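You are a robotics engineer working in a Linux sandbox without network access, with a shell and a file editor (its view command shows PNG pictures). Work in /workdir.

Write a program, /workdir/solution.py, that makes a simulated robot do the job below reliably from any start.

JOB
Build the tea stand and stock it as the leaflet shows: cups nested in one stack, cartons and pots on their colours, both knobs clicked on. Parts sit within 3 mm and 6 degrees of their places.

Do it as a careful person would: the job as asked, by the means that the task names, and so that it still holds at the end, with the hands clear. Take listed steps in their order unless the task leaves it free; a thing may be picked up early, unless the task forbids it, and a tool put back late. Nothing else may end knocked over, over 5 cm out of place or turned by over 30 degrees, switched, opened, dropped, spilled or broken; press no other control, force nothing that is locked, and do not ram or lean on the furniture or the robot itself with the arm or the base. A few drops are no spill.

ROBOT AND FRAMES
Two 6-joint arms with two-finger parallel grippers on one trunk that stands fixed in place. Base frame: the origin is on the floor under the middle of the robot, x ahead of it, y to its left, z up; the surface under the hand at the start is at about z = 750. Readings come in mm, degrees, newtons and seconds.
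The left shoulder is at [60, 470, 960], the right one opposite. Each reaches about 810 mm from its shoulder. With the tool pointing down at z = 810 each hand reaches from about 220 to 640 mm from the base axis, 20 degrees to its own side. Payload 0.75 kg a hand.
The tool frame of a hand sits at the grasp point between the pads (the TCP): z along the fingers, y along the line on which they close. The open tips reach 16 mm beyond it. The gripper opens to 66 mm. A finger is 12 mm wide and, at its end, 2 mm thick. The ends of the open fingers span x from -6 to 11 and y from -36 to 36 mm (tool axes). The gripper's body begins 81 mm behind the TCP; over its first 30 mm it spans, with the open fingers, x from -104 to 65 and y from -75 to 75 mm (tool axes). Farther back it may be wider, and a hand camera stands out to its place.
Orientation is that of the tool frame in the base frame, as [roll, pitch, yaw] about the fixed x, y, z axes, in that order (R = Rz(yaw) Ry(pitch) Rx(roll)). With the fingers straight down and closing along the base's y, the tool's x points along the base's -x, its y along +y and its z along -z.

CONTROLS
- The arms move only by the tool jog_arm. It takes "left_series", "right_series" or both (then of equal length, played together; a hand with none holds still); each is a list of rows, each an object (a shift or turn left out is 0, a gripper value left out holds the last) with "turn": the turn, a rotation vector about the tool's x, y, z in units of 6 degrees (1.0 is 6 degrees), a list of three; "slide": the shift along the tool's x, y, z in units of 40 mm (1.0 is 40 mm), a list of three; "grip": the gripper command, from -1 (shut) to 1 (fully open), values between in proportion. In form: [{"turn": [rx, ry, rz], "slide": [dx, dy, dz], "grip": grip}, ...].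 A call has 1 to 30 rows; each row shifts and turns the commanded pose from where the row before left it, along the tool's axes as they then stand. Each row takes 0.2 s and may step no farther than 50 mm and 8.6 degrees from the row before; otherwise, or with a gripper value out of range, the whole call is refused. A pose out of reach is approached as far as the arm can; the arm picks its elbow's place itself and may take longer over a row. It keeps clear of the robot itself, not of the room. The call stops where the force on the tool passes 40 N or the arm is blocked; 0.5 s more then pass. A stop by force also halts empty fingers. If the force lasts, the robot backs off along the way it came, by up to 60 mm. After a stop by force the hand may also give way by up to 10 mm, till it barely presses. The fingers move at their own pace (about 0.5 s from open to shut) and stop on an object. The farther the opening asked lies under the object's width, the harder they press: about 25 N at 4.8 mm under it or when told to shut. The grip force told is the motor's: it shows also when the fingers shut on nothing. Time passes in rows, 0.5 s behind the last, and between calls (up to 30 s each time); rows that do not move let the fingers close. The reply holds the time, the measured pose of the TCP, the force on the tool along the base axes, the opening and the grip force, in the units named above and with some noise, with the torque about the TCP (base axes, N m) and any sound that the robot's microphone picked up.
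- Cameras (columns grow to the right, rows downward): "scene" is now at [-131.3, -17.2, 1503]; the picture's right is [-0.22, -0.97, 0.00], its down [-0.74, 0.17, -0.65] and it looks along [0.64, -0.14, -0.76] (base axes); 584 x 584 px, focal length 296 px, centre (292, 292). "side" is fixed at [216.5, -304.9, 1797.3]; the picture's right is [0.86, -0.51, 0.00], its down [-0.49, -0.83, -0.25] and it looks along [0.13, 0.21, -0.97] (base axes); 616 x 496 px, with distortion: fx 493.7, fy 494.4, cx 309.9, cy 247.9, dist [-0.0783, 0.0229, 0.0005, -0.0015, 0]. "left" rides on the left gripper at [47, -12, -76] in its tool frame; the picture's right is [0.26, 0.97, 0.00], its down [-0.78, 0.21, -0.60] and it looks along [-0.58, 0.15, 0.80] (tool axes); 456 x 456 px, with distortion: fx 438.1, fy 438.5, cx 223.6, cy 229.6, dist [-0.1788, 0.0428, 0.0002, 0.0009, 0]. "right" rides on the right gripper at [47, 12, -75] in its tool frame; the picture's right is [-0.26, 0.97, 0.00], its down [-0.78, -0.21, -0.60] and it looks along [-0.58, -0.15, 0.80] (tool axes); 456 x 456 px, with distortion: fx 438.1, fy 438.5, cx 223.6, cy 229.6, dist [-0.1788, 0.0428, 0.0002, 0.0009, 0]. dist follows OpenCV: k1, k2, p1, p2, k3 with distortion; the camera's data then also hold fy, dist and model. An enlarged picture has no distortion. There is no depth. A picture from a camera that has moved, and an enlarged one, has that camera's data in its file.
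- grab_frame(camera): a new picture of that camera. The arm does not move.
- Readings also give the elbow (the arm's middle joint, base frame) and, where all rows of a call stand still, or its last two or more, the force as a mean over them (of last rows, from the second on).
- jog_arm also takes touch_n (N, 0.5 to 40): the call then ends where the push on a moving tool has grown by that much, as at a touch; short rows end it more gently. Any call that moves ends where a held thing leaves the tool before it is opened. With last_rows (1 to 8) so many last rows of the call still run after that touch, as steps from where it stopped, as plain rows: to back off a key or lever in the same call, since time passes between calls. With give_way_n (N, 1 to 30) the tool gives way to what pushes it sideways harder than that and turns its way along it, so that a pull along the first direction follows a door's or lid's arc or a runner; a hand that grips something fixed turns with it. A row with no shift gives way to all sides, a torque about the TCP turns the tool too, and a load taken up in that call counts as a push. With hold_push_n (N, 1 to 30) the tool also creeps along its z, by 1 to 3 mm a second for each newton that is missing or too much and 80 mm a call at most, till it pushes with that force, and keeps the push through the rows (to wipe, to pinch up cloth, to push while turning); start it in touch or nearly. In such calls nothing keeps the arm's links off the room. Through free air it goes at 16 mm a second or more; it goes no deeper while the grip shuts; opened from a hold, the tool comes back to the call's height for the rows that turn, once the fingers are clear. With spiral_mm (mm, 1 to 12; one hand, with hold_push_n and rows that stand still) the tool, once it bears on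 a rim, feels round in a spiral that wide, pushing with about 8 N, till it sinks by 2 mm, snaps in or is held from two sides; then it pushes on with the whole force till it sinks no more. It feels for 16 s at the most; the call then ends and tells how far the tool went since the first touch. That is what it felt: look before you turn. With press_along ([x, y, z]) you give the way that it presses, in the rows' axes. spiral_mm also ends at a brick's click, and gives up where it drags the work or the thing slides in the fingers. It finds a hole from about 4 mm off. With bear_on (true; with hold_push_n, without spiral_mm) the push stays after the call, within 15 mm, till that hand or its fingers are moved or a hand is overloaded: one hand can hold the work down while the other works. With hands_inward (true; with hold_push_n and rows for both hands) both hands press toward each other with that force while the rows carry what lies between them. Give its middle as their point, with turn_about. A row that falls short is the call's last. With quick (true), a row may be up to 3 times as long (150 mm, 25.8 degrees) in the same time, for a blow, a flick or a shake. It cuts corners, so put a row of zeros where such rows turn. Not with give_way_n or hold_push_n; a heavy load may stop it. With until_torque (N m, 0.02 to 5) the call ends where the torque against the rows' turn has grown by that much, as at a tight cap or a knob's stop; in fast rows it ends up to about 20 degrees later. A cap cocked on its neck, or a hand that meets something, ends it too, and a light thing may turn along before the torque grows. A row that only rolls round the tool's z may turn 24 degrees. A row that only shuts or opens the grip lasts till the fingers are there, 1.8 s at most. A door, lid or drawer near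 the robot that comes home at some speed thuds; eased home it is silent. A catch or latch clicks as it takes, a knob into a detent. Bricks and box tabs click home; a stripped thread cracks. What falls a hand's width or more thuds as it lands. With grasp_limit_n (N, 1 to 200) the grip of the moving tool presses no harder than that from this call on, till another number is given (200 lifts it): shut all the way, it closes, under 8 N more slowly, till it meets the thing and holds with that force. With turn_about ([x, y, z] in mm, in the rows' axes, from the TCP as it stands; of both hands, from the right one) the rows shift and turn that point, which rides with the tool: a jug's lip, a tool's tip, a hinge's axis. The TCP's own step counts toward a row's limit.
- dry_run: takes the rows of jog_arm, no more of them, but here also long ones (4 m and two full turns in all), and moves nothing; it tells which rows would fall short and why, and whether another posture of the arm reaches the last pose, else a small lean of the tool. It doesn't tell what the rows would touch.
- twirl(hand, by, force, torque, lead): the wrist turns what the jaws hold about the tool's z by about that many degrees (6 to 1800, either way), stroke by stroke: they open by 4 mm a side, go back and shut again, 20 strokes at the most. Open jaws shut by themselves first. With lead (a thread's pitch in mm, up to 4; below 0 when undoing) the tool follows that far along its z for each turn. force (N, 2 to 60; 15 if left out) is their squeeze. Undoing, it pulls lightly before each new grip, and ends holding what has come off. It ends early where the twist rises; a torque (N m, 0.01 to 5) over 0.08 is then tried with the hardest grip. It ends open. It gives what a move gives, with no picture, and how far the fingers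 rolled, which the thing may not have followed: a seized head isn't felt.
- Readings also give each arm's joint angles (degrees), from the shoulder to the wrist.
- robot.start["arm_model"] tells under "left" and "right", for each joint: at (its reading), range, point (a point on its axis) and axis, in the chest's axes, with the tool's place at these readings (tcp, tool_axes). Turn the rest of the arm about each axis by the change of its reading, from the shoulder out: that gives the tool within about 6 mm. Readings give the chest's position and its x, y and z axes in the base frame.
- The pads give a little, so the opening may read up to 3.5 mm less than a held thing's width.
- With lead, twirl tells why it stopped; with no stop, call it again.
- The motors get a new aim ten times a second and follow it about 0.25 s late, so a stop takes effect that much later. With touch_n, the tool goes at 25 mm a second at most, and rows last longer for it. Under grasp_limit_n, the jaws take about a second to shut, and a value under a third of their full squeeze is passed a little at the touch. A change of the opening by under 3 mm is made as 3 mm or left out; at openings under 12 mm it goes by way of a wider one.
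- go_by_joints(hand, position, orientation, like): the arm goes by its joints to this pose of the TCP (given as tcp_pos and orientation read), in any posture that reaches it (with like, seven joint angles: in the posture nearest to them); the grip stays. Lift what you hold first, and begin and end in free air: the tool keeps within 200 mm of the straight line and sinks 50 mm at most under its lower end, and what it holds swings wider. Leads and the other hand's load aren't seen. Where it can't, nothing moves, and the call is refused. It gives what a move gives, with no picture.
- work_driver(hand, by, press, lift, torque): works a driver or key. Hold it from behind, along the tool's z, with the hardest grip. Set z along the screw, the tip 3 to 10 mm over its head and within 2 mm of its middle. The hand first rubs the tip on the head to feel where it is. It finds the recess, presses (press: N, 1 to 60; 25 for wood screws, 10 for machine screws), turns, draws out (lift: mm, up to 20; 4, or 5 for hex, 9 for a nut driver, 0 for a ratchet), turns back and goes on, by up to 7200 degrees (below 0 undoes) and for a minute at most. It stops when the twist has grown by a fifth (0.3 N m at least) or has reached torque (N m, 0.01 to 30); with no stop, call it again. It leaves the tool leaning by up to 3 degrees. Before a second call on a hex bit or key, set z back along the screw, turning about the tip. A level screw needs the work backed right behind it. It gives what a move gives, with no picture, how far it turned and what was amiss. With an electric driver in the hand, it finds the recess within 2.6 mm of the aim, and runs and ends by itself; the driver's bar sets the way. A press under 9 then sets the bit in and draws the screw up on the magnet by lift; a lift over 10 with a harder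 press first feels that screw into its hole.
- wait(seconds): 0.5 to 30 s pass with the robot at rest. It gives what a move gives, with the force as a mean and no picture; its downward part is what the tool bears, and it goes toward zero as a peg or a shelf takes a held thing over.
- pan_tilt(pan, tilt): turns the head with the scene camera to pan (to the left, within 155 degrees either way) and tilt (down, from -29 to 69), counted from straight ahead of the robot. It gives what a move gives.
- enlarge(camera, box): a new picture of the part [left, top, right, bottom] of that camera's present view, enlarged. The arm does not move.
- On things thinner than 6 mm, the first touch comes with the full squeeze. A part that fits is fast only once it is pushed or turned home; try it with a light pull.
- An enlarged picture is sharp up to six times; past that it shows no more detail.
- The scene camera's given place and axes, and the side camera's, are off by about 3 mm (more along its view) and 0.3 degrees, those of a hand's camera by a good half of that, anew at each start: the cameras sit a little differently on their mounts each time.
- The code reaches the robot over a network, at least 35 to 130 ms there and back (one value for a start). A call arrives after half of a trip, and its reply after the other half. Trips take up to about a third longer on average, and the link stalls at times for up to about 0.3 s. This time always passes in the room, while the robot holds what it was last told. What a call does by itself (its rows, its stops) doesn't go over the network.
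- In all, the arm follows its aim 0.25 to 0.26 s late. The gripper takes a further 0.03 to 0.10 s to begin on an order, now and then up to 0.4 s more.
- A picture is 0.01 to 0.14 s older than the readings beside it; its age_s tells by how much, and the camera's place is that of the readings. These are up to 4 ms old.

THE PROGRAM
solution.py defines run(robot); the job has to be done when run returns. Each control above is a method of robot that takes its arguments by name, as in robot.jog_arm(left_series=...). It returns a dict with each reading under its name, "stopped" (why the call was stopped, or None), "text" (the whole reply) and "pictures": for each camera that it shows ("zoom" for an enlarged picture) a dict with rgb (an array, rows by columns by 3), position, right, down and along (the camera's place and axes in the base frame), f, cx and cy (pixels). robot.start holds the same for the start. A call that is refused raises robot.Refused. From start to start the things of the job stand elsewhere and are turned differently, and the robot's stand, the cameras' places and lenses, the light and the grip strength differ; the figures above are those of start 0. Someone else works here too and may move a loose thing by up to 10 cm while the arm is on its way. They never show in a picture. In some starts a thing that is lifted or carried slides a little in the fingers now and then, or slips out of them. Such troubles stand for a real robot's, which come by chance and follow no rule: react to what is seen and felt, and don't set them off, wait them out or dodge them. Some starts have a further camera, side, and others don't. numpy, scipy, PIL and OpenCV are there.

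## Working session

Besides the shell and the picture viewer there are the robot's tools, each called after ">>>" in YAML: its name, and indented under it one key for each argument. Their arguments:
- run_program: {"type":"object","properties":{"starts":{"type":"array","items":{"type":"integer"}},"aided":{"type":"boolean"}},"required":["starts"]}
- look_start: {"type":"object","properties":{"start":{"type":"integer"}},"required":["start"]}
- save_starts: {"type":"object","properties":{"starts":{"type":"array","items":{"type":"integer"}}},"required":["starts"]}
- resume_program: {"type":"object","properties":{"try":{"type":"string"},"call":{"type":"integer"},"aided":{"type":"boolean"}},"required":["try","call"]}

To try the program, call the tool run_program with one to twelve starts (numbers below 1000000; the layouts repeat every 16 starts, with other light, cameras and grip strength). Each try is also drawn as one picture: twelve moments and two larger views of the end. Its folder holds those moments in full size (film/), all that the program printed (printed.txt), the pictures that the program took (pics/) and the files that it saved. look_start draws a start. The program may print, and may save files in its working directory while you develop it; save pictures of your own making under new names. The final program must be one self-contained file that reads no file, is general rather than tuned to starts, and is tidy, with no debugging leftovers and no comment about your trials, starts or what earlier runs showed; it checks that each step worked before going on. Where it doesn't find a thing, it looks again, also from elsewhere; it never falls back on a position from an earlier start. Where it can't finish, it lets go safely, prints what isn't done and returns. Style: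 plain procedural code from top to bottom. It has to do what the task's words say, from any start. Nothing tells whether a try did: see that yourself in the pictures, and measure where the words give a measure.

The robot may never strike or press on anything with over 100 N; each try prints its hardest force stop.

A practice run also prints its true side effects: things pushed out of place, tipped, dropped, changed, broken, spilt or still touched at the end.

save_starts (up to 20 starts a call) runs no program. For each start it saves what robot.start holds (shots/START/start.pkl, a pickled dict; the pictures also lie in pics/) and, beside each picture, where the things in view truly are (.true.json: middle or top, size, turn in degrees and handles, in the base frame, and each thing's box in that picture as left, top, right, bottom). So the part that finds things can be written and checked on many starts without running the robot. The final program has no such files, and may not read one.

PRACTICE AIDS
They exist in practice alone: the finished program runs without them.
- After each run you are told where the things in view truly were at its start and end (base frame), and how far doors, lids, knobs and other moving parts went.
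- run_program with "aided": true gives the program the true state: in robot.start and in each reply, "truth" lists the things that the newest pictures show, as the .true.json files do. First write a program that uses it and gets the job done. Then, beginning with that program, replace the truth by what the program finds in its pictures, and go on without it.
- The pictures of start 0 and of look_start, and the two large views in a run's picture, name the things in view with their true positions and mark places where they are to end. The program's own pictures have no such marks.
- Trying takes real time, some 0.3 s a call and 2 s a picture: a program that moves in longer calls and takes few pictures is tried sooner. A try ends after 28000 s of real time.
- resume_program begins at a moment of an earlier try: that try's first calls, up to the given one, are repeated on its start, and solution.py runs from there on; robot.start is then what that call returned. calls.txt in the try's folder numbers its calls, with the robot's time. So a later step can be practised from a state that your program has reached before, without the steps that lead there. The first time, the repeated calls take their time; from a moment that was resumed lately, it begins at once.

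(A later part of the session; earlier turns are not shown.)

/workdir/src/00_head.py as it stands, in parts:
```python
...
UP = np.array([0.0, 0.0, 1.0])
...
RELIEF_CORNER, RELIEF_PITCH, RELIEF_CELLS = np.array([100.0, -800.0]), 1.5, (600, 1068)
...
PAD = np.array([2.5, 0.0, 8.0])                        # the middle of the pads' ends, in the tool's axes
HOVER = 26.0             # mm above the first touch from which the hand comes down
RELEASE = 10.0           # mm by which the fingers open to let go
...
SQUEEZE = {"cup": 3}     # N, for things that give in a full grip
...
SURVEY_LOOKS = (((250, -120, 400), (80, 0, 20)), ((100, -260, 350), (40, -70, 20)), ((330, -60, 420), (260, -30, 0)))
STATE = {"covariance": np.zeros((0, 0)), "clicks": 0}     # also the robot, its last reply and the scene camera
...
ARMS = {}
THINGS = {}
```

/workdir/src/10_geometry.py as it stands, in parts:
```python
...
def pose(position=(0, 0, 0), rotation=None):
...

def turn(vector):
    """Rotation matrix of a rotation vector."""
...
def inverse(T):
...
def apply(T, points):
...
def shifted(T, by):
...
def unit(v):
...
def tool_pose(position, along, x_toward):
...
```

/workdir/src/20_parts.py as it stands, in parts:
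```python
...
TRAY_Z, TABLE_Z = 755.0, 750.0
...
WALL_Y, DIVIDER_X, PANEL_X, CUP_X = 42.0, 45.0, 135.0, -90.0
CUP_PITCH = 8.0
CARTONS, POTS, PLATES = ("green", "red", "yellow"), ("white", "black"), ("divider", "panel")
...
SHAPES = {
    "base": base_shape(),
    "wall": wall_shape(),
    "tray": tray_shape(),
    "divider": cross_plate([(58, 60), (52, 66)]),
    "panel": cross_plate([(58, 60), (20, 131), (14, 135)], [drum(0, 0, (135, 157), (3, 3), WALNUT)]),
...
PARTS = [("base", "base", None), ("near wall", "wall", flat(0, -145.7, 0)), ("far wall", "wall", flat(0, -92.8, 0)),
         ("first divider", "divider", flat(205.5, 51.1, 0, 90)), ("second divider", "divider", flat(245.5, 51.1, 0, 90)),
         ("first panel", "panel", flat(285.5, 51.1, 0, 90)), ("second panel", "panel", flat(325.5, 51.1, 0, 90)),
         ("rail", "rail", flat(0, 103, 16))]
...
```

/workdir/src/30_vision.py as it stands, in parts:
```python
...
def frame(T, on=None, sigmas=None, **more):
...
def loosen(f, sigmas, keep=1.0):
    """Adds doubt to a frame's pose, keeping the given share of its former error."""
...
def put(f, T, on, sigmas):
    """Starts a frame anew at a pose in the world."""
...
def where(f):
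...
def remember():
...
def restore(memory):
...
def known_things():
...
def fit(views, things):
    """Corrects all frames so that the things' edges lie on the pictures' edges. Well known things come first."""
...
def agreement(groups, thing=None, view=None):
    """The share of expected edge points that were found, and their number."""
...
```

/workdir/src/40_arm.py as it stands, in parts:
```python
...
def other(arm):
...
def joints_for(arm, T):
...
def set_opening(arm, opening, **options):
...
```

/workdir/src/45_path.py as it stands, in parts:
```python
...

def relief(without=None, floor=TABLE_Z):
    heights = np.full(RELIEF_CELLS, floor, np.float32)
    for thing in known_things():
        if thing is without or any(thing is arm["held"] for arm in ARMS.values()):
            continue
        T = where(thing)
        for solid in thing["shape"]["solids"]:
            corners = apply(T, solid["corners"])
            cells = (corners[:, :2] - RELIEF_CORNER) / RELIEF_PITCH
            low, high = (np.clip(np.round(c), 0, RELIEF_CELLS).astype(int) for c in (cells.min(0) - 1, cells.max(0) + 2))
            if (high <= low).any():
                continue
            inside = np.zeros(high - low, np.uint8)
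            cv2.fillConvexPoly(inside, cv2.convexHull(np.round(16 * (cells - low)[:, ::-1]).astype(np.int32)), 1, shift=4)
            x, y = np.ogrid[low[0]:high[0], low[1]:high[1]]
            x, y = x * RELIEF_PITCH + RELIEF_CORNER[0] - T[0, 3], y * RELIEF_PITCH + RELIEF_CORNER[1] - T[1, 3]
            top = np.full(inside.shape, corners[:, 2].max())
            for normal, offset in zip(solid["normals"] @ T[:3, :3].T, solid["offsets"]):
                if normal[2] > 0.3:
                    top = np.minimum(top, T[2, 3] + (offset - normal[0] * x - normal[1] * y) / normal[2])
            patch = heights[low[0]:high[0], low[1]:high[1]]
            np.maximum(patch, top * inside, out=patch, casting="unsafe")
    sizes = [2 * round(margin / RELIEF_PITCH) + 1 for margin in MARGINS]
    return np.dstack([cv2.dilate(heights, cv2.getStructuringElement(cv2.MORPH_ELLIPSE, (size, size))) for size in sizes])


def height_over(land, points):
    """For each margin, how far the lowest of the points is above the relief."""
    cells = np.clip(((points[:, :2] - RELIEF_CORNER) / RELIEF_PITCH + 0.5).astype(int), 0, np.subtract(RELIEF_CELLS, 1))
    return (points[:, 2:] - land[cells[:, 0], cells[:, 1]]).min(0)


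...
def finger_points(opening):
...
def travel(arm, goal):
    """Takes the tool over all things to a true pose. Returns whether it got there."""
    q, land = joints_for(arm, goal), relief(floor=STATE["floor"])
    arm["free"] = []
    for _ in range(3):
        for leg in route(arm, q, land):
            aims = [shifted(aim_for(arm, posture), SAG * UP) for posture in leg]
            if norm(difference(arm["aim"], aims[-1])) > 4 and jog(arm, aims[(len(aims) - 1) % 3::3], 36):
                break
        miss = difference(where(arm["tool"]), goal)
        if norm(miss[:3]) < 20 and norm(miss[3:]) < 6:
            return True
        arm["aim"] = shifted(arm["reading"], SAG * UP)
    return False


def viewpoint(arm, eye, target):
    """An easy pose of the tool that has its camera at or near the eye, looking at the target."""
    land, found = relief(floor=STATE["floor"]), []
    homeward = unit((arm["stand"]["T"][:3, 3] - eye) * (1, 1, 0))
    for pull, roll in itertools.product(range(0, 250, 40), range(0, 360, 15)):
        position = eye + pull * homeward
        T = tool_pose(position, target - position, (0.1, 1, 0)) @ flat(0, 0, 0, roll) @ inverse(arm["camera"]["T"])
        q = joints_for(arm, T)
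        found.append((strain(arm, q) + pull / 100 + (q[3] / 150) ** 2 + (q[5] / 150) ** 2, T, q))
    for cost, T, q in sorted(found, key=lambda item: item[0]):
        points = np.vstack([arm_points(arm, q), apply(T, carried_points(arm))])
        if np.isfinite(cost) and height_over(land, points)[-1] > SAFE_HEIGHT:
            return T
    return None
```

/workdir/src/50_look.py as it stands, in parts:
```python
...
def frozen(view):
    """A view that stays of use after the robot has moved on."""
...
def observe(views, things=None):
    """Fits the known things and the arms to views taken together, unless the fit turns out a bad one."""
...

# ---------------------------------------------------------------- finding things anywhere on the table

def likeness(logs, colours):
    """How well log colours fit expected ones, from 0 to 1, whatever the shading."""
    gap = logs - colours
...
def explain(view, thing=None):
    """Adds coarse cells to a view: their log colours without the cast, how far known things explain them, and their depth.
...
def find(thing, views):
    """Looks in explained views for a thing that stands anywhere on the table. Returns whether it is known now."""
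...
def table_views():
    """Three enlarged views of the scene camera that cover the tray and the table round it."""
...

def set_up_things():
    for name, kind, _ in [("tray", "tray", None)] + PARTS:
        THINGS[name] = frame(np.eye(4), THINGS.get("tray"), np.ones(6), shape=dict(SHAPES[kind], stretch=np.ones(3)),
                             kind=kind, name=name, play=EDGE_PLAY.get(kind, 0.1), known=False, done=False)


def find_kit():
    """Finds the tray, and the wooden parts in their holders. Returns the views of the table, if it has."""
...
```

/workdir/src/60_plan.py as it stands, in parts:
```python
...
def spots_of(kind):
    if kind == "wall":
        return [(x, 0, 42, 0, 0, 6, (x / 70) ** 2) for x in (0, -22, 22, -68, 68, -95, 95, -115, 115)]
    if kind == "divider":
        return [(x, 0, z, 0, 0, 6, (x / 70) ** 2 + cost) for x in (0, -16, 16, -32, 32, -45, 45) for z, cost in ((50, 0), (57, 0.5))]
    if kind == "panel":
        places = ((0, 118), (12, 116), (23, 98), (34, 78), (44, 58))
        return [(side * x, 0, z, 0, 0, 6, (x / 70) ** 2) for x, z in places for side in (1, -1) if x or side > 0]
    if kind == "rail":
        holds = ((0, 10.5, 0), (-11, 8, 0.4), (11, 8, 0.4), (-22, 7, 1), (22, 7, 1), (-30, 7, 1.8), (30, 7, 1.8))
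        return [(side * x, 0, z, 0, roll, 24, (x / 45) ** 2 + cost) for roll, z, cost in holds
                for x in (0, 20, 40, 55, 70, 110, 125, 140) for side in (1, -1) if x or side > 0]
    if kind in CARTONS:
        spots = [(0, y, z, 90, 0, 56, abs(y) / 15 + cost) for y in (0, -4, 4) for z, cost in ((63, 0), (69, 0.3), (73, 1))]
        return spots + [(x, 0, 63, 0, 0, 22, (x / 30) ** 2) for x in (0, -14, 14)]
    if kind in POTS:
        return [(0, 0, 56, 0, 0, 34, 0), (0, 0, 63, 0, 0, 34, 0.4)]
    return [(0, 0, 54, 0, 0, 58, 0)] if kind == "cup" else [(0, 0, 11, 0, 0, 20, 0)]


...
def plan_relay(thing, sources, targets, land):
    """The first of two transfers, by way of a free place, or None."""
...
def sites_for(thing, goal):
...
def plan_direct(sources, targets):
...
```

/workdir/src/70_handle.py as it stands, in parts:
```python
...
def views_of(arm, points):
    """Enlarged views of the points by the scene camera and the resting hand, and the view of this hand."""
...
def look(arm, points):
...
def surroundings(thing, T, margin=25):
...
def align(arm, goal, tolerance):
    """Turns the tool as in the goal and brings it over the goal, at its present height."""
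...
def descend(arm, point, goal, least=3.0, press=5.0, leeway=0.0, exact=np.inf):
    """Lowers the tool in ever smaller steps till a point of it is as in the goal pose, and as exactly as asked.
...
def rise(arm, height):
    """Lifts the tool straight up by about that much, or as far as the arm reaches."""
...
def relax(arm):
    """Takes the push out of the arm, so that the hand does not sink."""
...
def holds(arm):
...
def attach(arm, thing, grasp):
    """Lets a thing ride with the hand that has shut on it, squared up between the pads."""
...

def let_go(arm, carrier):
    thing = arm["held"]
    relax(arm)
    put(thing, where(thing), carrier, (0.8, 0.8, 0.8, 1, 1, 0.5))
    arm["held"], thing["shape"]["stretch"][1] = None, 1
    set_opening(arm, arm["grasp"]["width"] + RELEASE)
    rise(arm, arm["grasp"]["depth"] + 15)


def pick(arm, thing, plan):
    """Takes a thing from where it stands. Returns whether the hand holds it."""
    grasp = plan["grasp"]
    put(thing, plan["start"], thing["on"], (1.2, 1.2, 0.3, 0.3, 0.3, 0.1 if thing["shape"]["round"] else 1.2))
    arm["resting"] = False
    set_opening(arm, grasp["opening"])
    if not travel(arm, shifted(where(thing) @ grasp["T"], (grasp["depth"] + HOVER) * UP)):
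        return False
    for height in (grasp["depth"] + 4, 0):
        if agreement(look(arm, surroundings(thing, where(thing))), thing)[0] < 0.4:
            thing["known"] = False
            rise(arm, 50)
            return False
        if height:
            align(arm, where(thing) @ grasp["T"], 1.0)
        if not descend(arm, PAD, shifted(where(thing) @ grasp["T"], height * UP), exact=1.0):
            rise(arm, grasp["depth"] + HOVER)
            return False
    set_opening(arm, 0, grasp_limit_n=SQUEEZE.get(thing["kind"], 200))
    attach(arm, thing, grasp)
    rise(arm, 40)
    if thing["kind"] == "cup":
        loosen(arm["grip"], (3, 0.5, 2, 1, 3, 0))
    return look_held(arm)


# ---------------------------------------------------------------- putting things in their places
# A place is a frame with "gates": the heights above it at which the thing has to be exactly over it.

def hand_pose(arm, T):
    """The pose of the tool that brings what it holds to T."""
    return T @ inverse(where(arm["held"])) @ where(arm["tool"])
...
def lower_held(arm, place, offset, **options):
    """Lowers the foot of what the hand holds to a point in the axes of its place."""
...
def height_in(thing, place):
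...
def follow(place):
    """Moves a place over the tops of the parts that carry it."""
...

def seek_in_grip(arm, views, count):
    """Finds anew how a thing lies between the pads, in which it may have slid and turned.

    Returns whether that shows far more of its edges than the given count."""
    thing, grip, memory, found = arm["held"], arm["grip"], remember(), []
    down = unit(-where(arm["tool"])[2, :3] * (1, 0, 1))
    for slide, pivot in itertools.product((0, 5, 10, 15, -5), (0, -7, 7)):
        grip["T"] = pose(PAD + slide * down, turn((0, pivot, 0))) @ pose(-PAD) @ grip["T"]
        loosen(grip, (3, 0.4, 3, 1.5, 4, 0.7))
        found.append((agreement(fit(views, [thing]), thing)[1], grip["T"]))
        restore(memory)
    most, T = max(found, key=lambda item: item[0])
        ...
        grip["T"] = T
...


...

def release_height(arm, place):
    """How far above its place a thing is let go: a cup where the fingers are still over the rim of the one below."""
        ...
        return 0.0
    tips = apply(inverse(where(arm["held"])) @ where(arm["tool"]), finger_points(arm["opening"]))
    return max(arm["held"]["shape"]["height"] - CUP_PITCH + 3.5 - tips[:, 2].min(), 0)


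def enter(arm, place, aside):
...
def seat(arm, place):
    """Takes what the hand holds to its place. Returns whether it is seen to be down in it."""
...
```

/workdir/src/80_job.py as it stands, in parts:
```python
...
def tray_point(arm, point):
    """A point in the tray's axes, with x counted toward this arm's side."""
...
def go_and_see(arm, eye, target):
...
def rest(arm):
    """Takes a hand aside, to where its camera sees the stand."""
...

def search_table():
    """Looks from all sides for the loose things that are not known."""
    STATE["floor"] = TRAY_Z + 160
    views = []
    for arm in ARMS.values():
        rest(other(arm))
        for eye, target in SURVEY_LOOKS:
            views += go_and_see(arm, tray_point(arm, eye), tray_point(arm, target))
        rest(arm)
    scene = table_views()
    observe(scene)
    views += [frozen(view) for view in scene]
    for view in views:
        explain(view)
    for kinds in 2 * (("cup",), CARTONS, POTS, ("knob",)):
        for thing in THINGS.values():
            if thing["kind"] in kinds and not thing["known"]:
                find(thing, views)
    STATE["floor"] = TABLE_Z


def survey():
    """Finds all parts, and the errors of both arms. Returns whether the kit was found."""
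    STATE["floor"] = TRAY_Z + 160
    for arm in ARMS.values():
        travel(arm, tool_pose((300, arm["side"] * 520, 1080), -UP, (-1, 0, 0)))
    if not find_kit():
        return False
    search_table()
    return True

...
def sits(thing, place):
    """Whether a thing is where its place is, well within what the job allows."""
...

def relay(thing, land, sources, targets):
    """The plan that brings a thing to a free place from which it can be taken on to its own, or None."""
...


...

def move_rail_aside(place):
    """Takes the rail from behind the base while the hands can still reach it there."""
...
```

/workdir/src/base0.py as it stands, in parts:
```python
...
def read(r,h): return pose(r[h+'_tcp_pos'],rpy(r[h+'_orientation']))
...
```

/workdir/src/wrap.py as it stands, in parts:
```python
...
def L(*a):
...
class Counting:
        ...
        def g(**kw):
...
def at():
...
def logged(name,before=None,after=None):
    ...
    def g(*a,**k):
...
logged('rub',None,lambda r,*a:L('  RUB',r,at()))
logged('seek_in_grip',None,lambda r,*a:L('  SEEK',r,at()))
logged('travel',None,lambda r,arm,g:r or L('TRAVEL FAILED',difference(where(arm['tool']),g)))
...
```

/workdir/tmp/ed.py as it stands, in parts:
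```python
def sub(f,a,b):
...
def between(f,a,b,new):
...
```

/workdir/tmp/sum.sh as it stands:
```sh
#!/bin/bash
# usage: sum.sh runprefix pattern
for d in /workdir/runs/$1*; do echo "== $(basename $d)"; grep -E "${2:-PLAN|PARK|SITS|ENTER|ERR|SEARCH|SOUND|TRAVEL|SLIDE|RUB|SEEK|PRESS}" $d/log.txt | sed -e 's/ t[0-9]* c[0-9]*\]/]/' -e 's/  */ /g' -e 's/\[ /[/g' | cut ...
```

View /workdir/tmp/a.png

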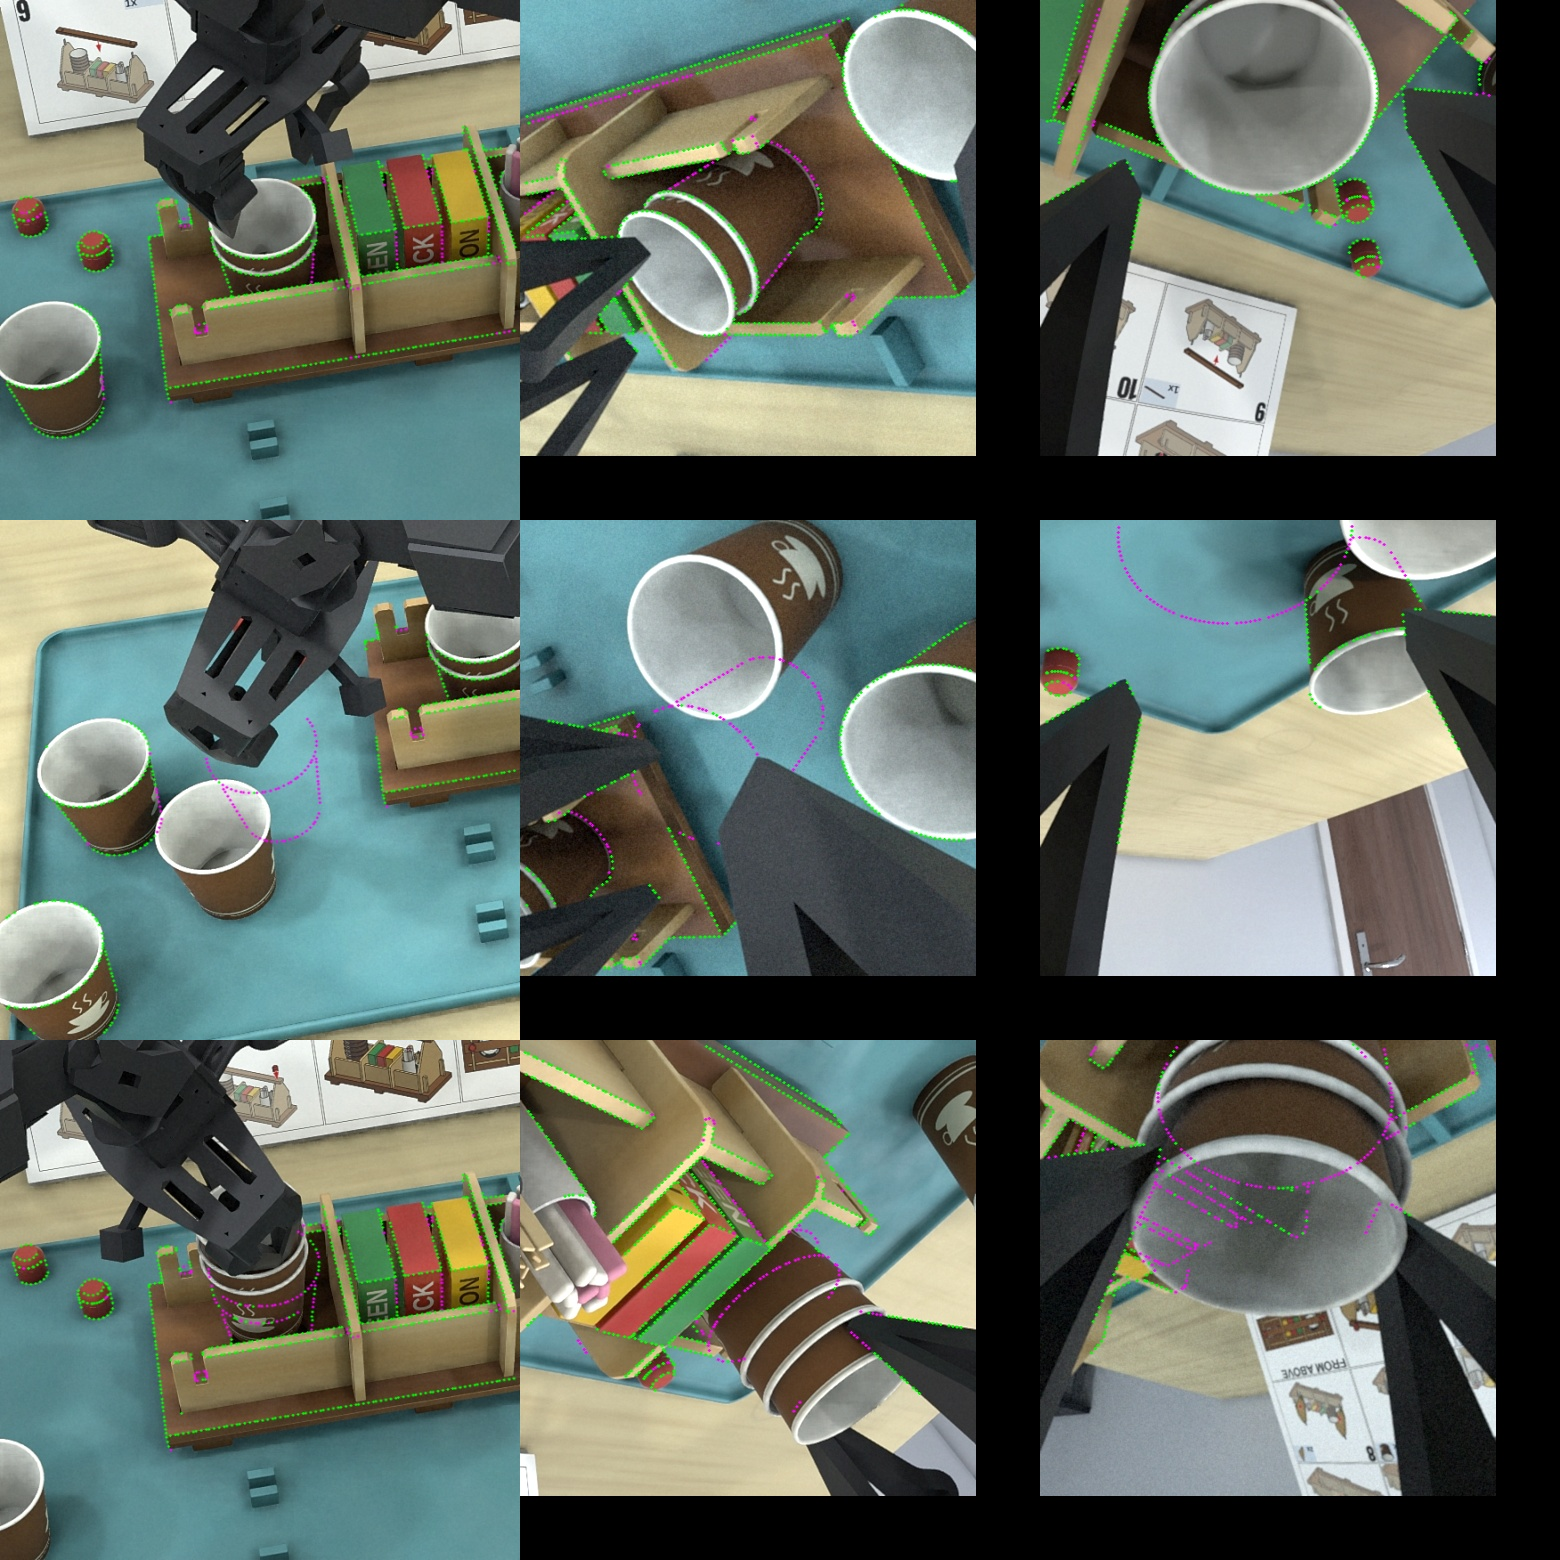

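```bash
cd /workdir; python - <<'E'
exec(open('tmp/ed.py').read())
sub('20_parts.py','CUP_PITCH = 8.0','CUP_PITCH = 15.0')
between('45_path.py','def relief','    for thing in known_things','''def relief(without=None):
    heights = np.full(RELIEF_CELLS, TABLE_Z, np.float32)
''')
sub('45_path.py','def height_over','''def wary_relief():
    """The relief, at least as high all over as the things whose places are not known."""
    tops = [TRAY_Z + THINGS[name]["shape"]["high"][2] for name, _, _ in PARTS if not THINGS[name]["known"]]
    return np.maximum(relief(), max(tops, default=TABLE_Z))


def height_over''')
sub('45_path.py','joints_for(arm, goal), relief(floor=STATE["floor"])','joints_for(arm, goal), wary_relief()')
sub('45_path.py','land, found = relief(floor=STATE["floor"]), []','land, found = wary_relief(), []')
sub('50_look.py','''

# ---------------------------------------------------------------- finding things anywhere on the table
''','''

def observe_anew(views, thing, f, guesses, sigmas):
    """Observes, and if the thing's edges agree poorly, tries other poses of the frame that carries it.

    Returns the share of its edges that are found in the end."""
    before, found = remember(), []
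    share, count = agreement(observe(views), thing)
    if share > 0.6:
        return share
    after = remember()
    for T in guesses:
        restore(before)
        f["T"] = T
        loosen(f, sigmas)
        found.append((agreement(fit(views, [thing]), thing)[1], f["T"]))
    most, T = max(found, key=lambda item: item[0])
    if most < 1.4 * count + 10:
        restore(after)
        return share
    restore(before)
    f["T"] = T
    loosen(f, np.minimum(sigmas, 1))
    return agreement(observe(views), thing)[0]


def forget_moved(groups):
    """Forgets the loose things that the groups should show and do not. Returns whether there were any."""
    loose = [t for t in known_things() if t["on"] is THINGS["tray"] and t["kind"] != "base"]
    moved = [t for t in loose if sum(len(g["good"]) for g in groups if g["thing"] is t) > 40 and agreement(groups, t)[0] < 0.25]
    for thing in moved:
        thing["known"] = False
    return bool(moved)


# ---------------------------------------------------------------- finding things anywhere on the table
''')
between('70_handle.py','def let_go','# ---------------------------------------------------------------- putting','''def let_go(arm, carrier):
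    """Opens the hand, a little higher if its fingers are caught, and takes it up."""
    thing, grasp = arm["held"], arm["grasp"]
    relax(arm)
    put(thing, where(thing), carrier, (0.8, 0.8, 0.8, 1, 1, 0.5))
    arm["held"], thing["shape"]["stretch"][1] = None, 1
    for _ in range(3):
        set_opening(arm, grasp["width"] + RELEASE)
        if arm["opening"] > grasp["width"] + 3:
            break
        rise(arm, 5)
    rise(arm, grasp["depth"] + 15)


def look_held(arm, place=None, touched=False):
    """Looks at what the hand holds, which may have slid and turned, and at its place. Returns whether it is still held."""
    thing, grip = arm["held"], arm["grip"]
    if not holds(arm):
        return False
    loosen(grip, (0.3, 0.1, 0.3, 0.2, 0.4, 0.2))
    if touched:
        loosen(grip, (0.7, 0.3, 0.7, 0.5, 1.5, 0.3))
        loosen(THINGS["base"], (1.5, 1.5, 0, 0, 0, 0.5))
    views = views_of(arm, np.vstack([surroundings(thing, where(f)) for f in (place or thing, thing)]))
    down = unit(-where(arm["tool"])[2, :3] * (1, 0, 1))
    guesses = [pose(PAD + slide * down, turn((0, pivot, 0))) @ pose(-PAD) @ grip["T"]
               for slide in (0, 5, 10, 15, -5) for pivot in (0, -7, 7)]
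    share = observe_anew(views, thing, grip, guesses, (3, 0.4, 3, 1.5, 4, 0.7))
    if place:
        follow(place)
    return holds(arm) and share > 0.3


def pick(arm, thing, plan):
    """Takes a thing from where it stands. Returns whether it is seen in the hand."""
    grasp = plan["grasp"]
    put(thing, plan["start"], thing["on"], (1.2, 1.2, 0.3, 0.3, 0.3, 0.1 if thing["shape"]["round"] else 1.2))
    arm["resting"] = False
    set_opening(arm, grasp["opening"])
    if not travel(arm, shifted(where(thing) @ grasp["T"], (grasp["depth"] + HOVER) * UP)):
        return False
    for height in (grasp["depth"] + 4, 0):
        groups = look(arm, surroundings(thing, where(thing)))
        thing["known"] = agreement(groups, thing)[0] > 0.4
        if forget_moved(groups) or not thing["known"]:
            rise(arm, 50)
            return False
        if height:
            align(arm, where(thing) @ grasp["T"], 1.0)
        if not descend(arm, PAD, shifted(where(thing) @ grasp["T"], height * UP), exact=1.0):
            rise(arm, grasp["depth"] + HOVER)
            return False
    set_opening(arm, 0, grasp_limit_n=SQUEEZE.get(thing["kind"], 200))
    attach(arm, thing, grasp)
    rise(arm, 40)
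    if thing["kind"] == "cup":
        loosen(arm["grip"], (3, 0.5, 2, 1, 3, 0))
    return look_held(arm)


''')
between('70_handle.py','def seek_in_grip','def release_height','')
sub('70_handle.py','''    tips = apply(inverse(where(arm["held"])) @ where(arm["tool"]), finger_points(arm["opening"]))
    return max(arm["held"]["shape"]["height"] - CUP_PITCH + 3.5 - tips[:, 2].min(), 0)
''','''    tips = apply(inverse(where(arm["held"])) @ where(arm["tool"]), finger_points(arm["opening"]))
    rim = height_in(place["below"][0]["thing"], place) + SHAPES["cup"]["height"]
    return max(rim + 4 - tips[:, 2].min(), 0)
''')
sub('60_plan.py','return [(0, 0, 54, 0, 0, 58, 0)] if','return [(0, 0, 55, 0, 0, 58, 0)] if')
between('80_job.py','def search_table','def set_up','''def search_table():
    """Looks from all sides for the loose things that are not known."""
    views = []
    for arm in ARMS.values():
        rest(other(arm))
        for eye, target in SURVEY_LOOKS:
            views += go_and_see(arm, tray_point(arm, eye), tray_point(arm, target))
        rest(arm)
    scene = table_views()
    forget_moved(observe(scene))
    views += [frozen(view) for view in scene]
    for view in views:
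        explain(view)
    for kinds in 2 * (("cup",), CARTONS, POTS, ("knob",), ("rail",)):
        for thing in THINGS.values():
            if thing["kind"] in kinds and not thing["known"]:
                find(thing, views)


def survey():
    """Finds all parts, and the errors of both arms. Returns whether the kit was found."""
    for arm in ARMS.values():
        travel(arm, tool_pose((300, arm["side"] * 520, 1080), -UP, (-1, 0, 0)))
    if not find_kit():
        return False
    search_table()
    return True


''')
between('80_job.py','def relay','def move_rail_aside','''def stop_at(thing, T):
    """A place on the table at which a thing is set down for a while."""
    tray = THINGS["tray"]
    return frame(inverse(where(tray)) @ T, tray, kind="stop", below=(),
                 gates=(11,) if thing["kind"] in PLATES else (), drop=10.0 if thing["kind"] == "rail" else 0.0)


def relay(thing, land, sources, targets):
    """The plan that brings a thing to a free place from which it can be taken on to its own, or None."""
    plan = plan_relay(thing, sources, targets, land)
    return plan and dict(plan, cost=plan["cost"] + (10 if thing["kind"] == "wall" else 2), thing=thing, place=stop_at(thing, plan["end"]))


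def choose(place):
    """The thing and the plan by which a place is best filled, or a thing is brought nearer to it."""
    things = [t for t in known_things() if t["kind"] == place["kind"] and not t["done"]]
    things = [t for t in things if t["on"] is THINGS["base"]] or things
    ends = [sites_for(thing, where(place)) for thing in things]
    plans = [dict(plan, thing=thing, place=place) for thing, (_, *sites) in zip(things, ends) if (plan := plan_direct(*sites))]
    for thing, sites in zip(things, ends):
        if min((plan["cost"] for plan in plans), default=np.inf) > 6 and (plan := relay(thing, *sites)):
            plans.append(plan)
    return min(plans, key=lambda plan: plan["cost"], default=None)


def look_after(arm, thing, place):
    """Finds how a thing stands that has been let go at a place."""
    put(thing, where(place), place["on"], (1, 1, 0.6, 0.8, 0.8, 1))
    loosen(THINGS["base"], (1, 1, 0, 0, 0, 0.3))
    views = views_of(arm, surroundings(thing, where(place)))
    guesses = [thing["T"] @ pose((0, 0, z), turn(lean)) for z in (2, 8) for lean in ((0, 0, 0), (6, 0, 0), (-6, 0, 0), (0, 6, 0), (0, -6, 0))]
    thing["known"] = observe_anew(views, thing, thing, guesses, (4, 4, 3, 3, 3, 3)) > 0.3


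def carry(plan):
    """Takes a thing to the end of its plan, or else back to where it was, and lets it go. Returns whether it is seen at the end."""
    arm, thing, place = plan["arm"], plan["thing"], plan["place"]
    place["T"] = inverse(where(place["on"])) @ plan["end"]
    follow(place)
    rest(other(arm))
    origin = stop_at(thing, plan["start"]) if thing["on"] is THINGS["tray"] else place
    if not (pick(arm, thing, plan) and seat(arm, place)) and holds(arm):
        place = origin
        if not seat(arm, place) and holds(arm):
            lower_held(arm, place, (0, 0, -1))
    if holds(arm):
        let_go(arm, place["on"])
        look_after(arm, thing, place)
        return thing["known"] and place is plan["place"]
    if arm["held"]:
        let_go(arm, THINGS["tray"])
        thing["known"] = False
    return False


def fill(place):
    """Brings a part to its place. Returns whether it sits there."""
    for _ in range(7):
        if len(known_things()) < len(THINGS):
            search_table()
        plan = choose(place)
        if plan and carry(plan) and plan["place"] is place and sits(plan["thing"], place):
            plan["thing"]["done"], place["thing"] = True, plan["thing"]
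            return True
    return False


''')
sub('wrap.py',"logged('seek_in_grip',None,lambda r,*a:L('  SEEK',r,at()))","logged('forget_moved',None,lambda r,*a:r and L('MOVED',[n for n,t in THINGS.items() if not t['known']]))")
E
./build.sh e8 032_start0 09
```

```text
[736 t713 c139] CHECKPOINT 09
```

>>> resume_program:
  try: "032_start0"
  call: 736

```text
start 0: the program ran to its end; ended at 3555 s after 2864 calls; force stops 45, the hardest at 47 N; side effects: none; picture: runs/035_start0/film.png
truly, at the start (base frame, mm): stand base middle [467.0, -141.0, 768.0], turned -91.0 degrees; long wall middle [374.0, -139.0, 783.0], turned -91.0 degrees; long wall middle [321.0, -139.0, 783.0], turned -91.0 degrees; short divider middle [515.0, -347.0, 788.0], turned -91.0 degrees; short divider middle [514.0, -387.0, 788.0], turned -91.0 degrees; tall end panel middle [514.0, -427.0, 833.0], turned -91.0 degrees; tall end panel middle [513.0, -467.0, 833.0], turned -91.0 degrees; top rail middle [570.0, -142.0, 776.0], turned -91.0 degrees; small tea cup middle [321.0, 199.0, 786.0], turned -145.0 degrees; small tea cup middle [441.0, 175.0, 786.0], turned -91.0 degrees; small tea cup middle [548.0, 196.0, 786.0], turned 22.0 degrees; small tea cup middle [355.0, 57.0, 786.0], turned 1.0 degrees; small tea cup middle [429.0, 82.0, 786.0], turned -91.0 degrees; tea carton middle [392.0, -405.0, 794.0], turned -91.0 degrees; tea carton middle [391.0, -465.0, 794.0], turned -91.0 degrees; tea carton middle [410.0, -345.0, 794.0], turned 149.0 degrees
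truly, at the end (base frame, mm): stand base middle [470.0, -139.0, 768.0], turned -90.0 degrees; long wall middle [428.0, -138.0, 801.0], turned -90.0 degrees; long wall middle [512.0, -138.0, 801.0], turned -90.0 degrees; short divider middle [470.0, -94.0, 814.0], turned 90.0 degrees; short divider middle [470.0, -184.0, 814.0], turned -90.0 degrees; tall end panel middle [471.0, -2.0, 860.0], turned -90.0 degrees; tall end panel middle [470.0, -272.0, 860.0], turned -90.0 degrees; top rail middle [476.0, -136.0, 932.0], turned -92.0 degrees; small tea cup middle [470.0, -49.0, 843.0], turned 157.0 degrees; small tea cup middle [470.0, -49.0, 857.0], turned -59.0 degrees; small tea cup middle [470.0, -49.0, 804.0], turned -23.0 degrees; small tea cup middle [470.0, -49.0, 817.0], turned -5.0 degrees; small tea cup middle [470.0, -49.0, 830.0], turned -95.0 degrees; tea carton middle [471.0, -111.0, 812.0], turned 90.0 degrees; tea carton middle [470.0, -138.0, 812.0], turned -90.0 degrees; tea carton middle [469.0, -165.0, 812.0], turned -90.0 degrees
17 knob False
```

```bash
cd /workdir; tmp/sum.sh 035 "PLAN|SITS|ERR|SEARCH|SOUND|TRAVEL|SLIDE|MOVED|PRESS|FILL|SEAT|ENTER|RUB|CHECKP" 130 | head -120
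```

```text
== 035_start0
[736] PLAN cup cup 3 left cost 0.9 at [0. 0. 55.] w58 along [0.5 -0.01 -0.87]
[767] look 4 s0.95 r0.84 l0.95 corr 0.3 SLIDE [2.8 -0.5 1.3 -0.7 -2.3 -0.5] 0.91[26, 71, 111] at 
[789] ENTER (0, 0) [0.21 0.73 -0.69 0.09 0.03 0.07]
[793] SEAT True
[799] SITS cup 3 True [-0.44 0.36 0.08 -0.65 0.15 -0. ]
[799] FILL 9 cup True
[800] CHECKPOINT 10
[800] PLAN cup cup 1 right cost 1.9 at [0. 0. 55.] w58 along [0.13 0.22 -0.97]
[829] look 12 s0.91 l0.87 r0.98 corr 0.2 SLIDE [8.3 -0.2 2.1 -0.1 -5.3 0.2] 0.96[47, 92, 133] at 
[846] ENTER (0, 0) [-1.74 -0.09 4.54 -0.04 -0.19 0.11]
[849] SEAT True
[855] SITS cup 1 True [-0.47 0.2 -1.01 -0.17 -0.06 0. ]
[855] FILL 10 cup True
[856] CHECKPOINT 11
[856] PLAN cup cup 2 right cost 2.1 at [0. 0. 55.] w58 along [0.25 0.42 -0.87]
[893] SEARCH missing []
[893] PLAN cup cup 2 right cost 2.1 at [0. 0. 55.] w58 along [0.26 0.43 -0.87]
[919] look 29 s1.00 l0.90 r0.92 corr 0.4 SLIDE [5.6 -0.6 1.7 -0.5 -4.5 -0.1] 0.95[16, 95, 122] at 
[936] ENTER (0, 0) [-0.46 0.14 5.99 -0.08 -0.34 -0.13]
[939] SEAT True
[945] SITS cup 2 True [-0.39 0.07 -1.17 0.21 0.44 -0. ]
[945] FILL 11 cup True
[946] CHECKPOINT 12
[946] PLAN cup cup 5 left cost 2.2 at [0. 0. 55.] w58 along [0.62 0.6 -0.5 ]
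[994] ENTER (0, 0) [-0.42 -0.68 2.11 1.04 0.07 -0.17]
[998] SEAT True
[1004] SITS cup 5 True [-0.15 -0.55 -1.4 -0.74 0.03 -0. ]
[1004] FILL 12 cup True
[1005] CHECKPOINT 13
[1005] PLAN cup cup 4 left cost 2.1 at [0. 0. 55.] w58 along [-0.45 -0.74 -0.5 ]
[1051] ENTER (0, 0) [-0.38 0.74 2.41 -1.09 0.25 0.09]
[1055] SEAT True
[1061] SITS cup 4 True [0.81 0.27 -1.98 -0.59 -0.8 0. ]
[1061] FILL 13 cup True
[1062] CHECKPOINT 14
[1062] PLAN panel first panel right cost 2.9 at [-34. 0. 78.] w6 along [0.38 -0.01 -0.92]
[1132] ENTER (0, 0) [1.39 0.71 0.51 -0.77 -0.71 0.28]
[1136] SEAT True
[1141] SITS first panel True [0.09 -0.18 0.08 -0.49 0.11 0.07]
[1141] FILL 14 panel True
[1142] CHECKPOINT 15
[1142] PLAN panel second panel right cost 0.0 at [0. 0. 118.] w6 along [-0. 0. -1.]
[1210] ENTER (0, 0) [0.95 1.38 0.07 0.07 -0.19 0. ]
[1214] SEAT True
[1220] SITS second panel True [0.14 0.11 -0.48 -0.11 -0.01 0.03]
[1220] FILL 15 panel True
[1221] CHECKPOINT 16
[1221] PLAN rail rail right cost 1.4 at [0. 0. 10.] w24 along [0. 0. -1.]
[1275] ENTER (0, 0) [0.81 0.6 0.51 -1.23 -0.6 0.13]
[1279] SEAT True
[1285] SITS rail True [-1.04 0.94 0.19 0.21 -0.01 0.03]
[1285] FILL 16 rail True
[1286] CHECKPOINT 17
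[1286] PLAN knob knob 1 left cost 6.1 at [0. 0. 11.] w20 along [0.25 -0.44 -0.86] RELAY [-45. -120. 0.]
[1332] ENTER (0, 0) [-3.35 0.13 3.66 0.71 0.71 0.17]
[1347] ENTER (0, 0) [-2.52 -0.03 3.98 0.83 0.57 0.29]
[1362] ENTER (0, 0.7) [-2.4 -0.67 3.84 0.43 0.97 -0.03]
[1381] ENTER (0.7, -0.4) [-2.29 0.45 3.67 -0.21 0.43 -0.4 ]
[1398] ENTER (-0.7, -0.4) [-2.49 1.89 3.85 0.39 1.21 -0.44]
[1414] ENTER (0, 0) [-2.9 0.91 3.82 0.25 0.49 0.23]
  ...4 more
[1486] SEAT False
[1500] ENTER (0, 0) [0.2 -0.4 4.37 -0.28 0.3 0.24]
[1515] ENTER (0, 0) [-2.18 -2.4 4.67 -0.14 1.03 0.65]
[1532] ENTER (0, 0.7) [-3.08 -1.22 4.65 -0.25 0.38 -0.55]
[1549] ENTER (0.7, -0.4) [-2.37 -0.15 4.57 -0.28 1.05 0.36]
[1567] ENTER (-0.7, -0.4) [-2.34 -0.34 4.86 0.05 0.31 -0.07]
[1582] ENTER (0, 0) [-1.74 -1.63 4.6 -0.07 0.8 0.65]
  ...4 more
[1650] SEAT False
[1662] PLAN knob knob 1 left cost 6.0 at [0. 0. 11.] w20 along [0.25 -0.43 -0.86] RELAY [-45. -120. 0.]
[1707] ENTER (0, 0) [-1.97 0.11 0.42 0.21 0.71 0.29]
[1711] SEAT True
[1717] PLAN knob knob 1 right cost 1.4 at [0. 0. 11.] w20 along [0. -0. -1.]
[1773] ENTER (0, 0) [0.59 0.28 2.02 0.23 -0.56 -0.13]
[1774] SOUND ['heard: snap'] []
[1778] PRESS False [6.44 -1.4 30.37 -0.4 -4.8 0.04]
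[1797] ENTER (0, 0) [1.21 -0.05 21.62 -0.09 -0.75 -0.01]
[1815] ENTER (0, 0.7) [1.14 1.86 20.52 0.21 -1.83 -0.11]
[1833] ENTER (0.7, -0.4) [1.33 0.86 20.8 -1.02 -1.5 0.06]
[1856] ENTER (-0.7, -0.4) [0.17 0.07 20.45 0.85 -1.05 0. ]
[1875] ENTER (0, 0) [1.56 -0.25 20.9 -0.03 -1.31 -0.11]
[1900] SOUND ['heard: pop'] []
[1905] ENTER (0, -1.1) [-0.13 -0.9 -0.66 -0.42 -0.78 -0.02]
[1907] SOUND ['heard: snap'] []
[1908] SOUND ['heard: pop'] []
[1909] PRESS False [5.86 -0.92 17.8 -0.51 -3.8 -0.16]
[1938] ENTER (1.1, 0.6) [1.88 0.46 0.56 -0.21 -1.06 -0.17]
[1942] PRESS False [5.47 -0.54 20.01 -0.33 -3.68 -0.29]
[1975] RUB True [-3.11 1.6 8.55 1.37 0.95 -0.06]
[1979] ENTER (-1.1, 0.6) [1.12 1.87 1.8 1.29 0.15 0.14]
[1983] PRESS False [4.53 2.08 20.16 1.28 -2.24 0.26]
[2011] ENTER (0, 0) [0.61 0.93 2.18 -0.15 -1.03 0.09]
[2015] PRESS False [3.77 1.02 20.83 -0.26 -3.54 0.08]
[2022] SEAT False
[2037] ENTER (0, 0) [0.62 -0.56 1.27 -0.19 -0.17 0.52]
[2041] SEAT True
[2047] PLAN knob knob 1 right cost 1.4 at [0. 0. 11.] w20 along [0. -0. -1.]
[2098] ENTER (0, 0) [1.49 0.24 1.29 0.03 -1.15 -0.1 ]
[2099] SOUND ['heard: snap'] []
[2102] SOUND ['heard: pop'] []
[2103] PRESS False [11.3 -2.86 33.48 0.08 -6.13 -0.65]
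[2131] ENTER (0, 0) [1.65 0.69 1.54 -0.62 -0.08 0.14]
[2135] PRESS False [6.73 0.68 21.2 -0.89 -2.89 0.22]
[2162] ENTER (0, 0.7) [-0.29 0.45 2.39 0.61 0.42 0.02]
[2166] PRESS False [2.89 0.17 21.52 0.41 -1.98 0.03]
[2195] ENTER (0.7, -0.4) [1.71 0.3 2.11 -0.23 -1.39 0.2 ]
[2199] PRESS False [6.54 -0.02 20.17 -0.12 -4.19 -0.02]
[2229] ENTER (-0.7, -0.4) [0.08 0.52 2.17 -0.4 -0.16 0.16]
[2233] PRESS False [4.63 0.32 20.79 -0.41 -2.85 -0.07]
[2264] ENTER (0, 0) [0.53 0.39 1.7 0.15 -0.5 0.11]
[2268] PRESS False [5.89 -0.33 20.73 0.05 -3. 0.1 ]
[2295] ENTER (0, -1.1) [1.17 0.68 1.98 -0.34 -1.07 0.24]
[2299] PRESS False [6.15 0.01 21.95 -0.33 -3.77 0.01]
[2328] ENTER (1.1, 0.6) [1.75 1.39 2.07 0.4 -0.17 -0.01]
[2332] PRESS False [5.42 0.82 19.22 0.2 -2.78 0.1 ]
[2365] ENTER (-1.1, 0.6) [0.48 1.08 1.74 0.42 0.04 0.11]
[2369] PRESS False [3.05 1.09 21.2 0.51 -2.56 -0.01]
[2397] ENTER (0, 0) [0.75 0.76 1.94 -0.11 -0.5 0.01]
```

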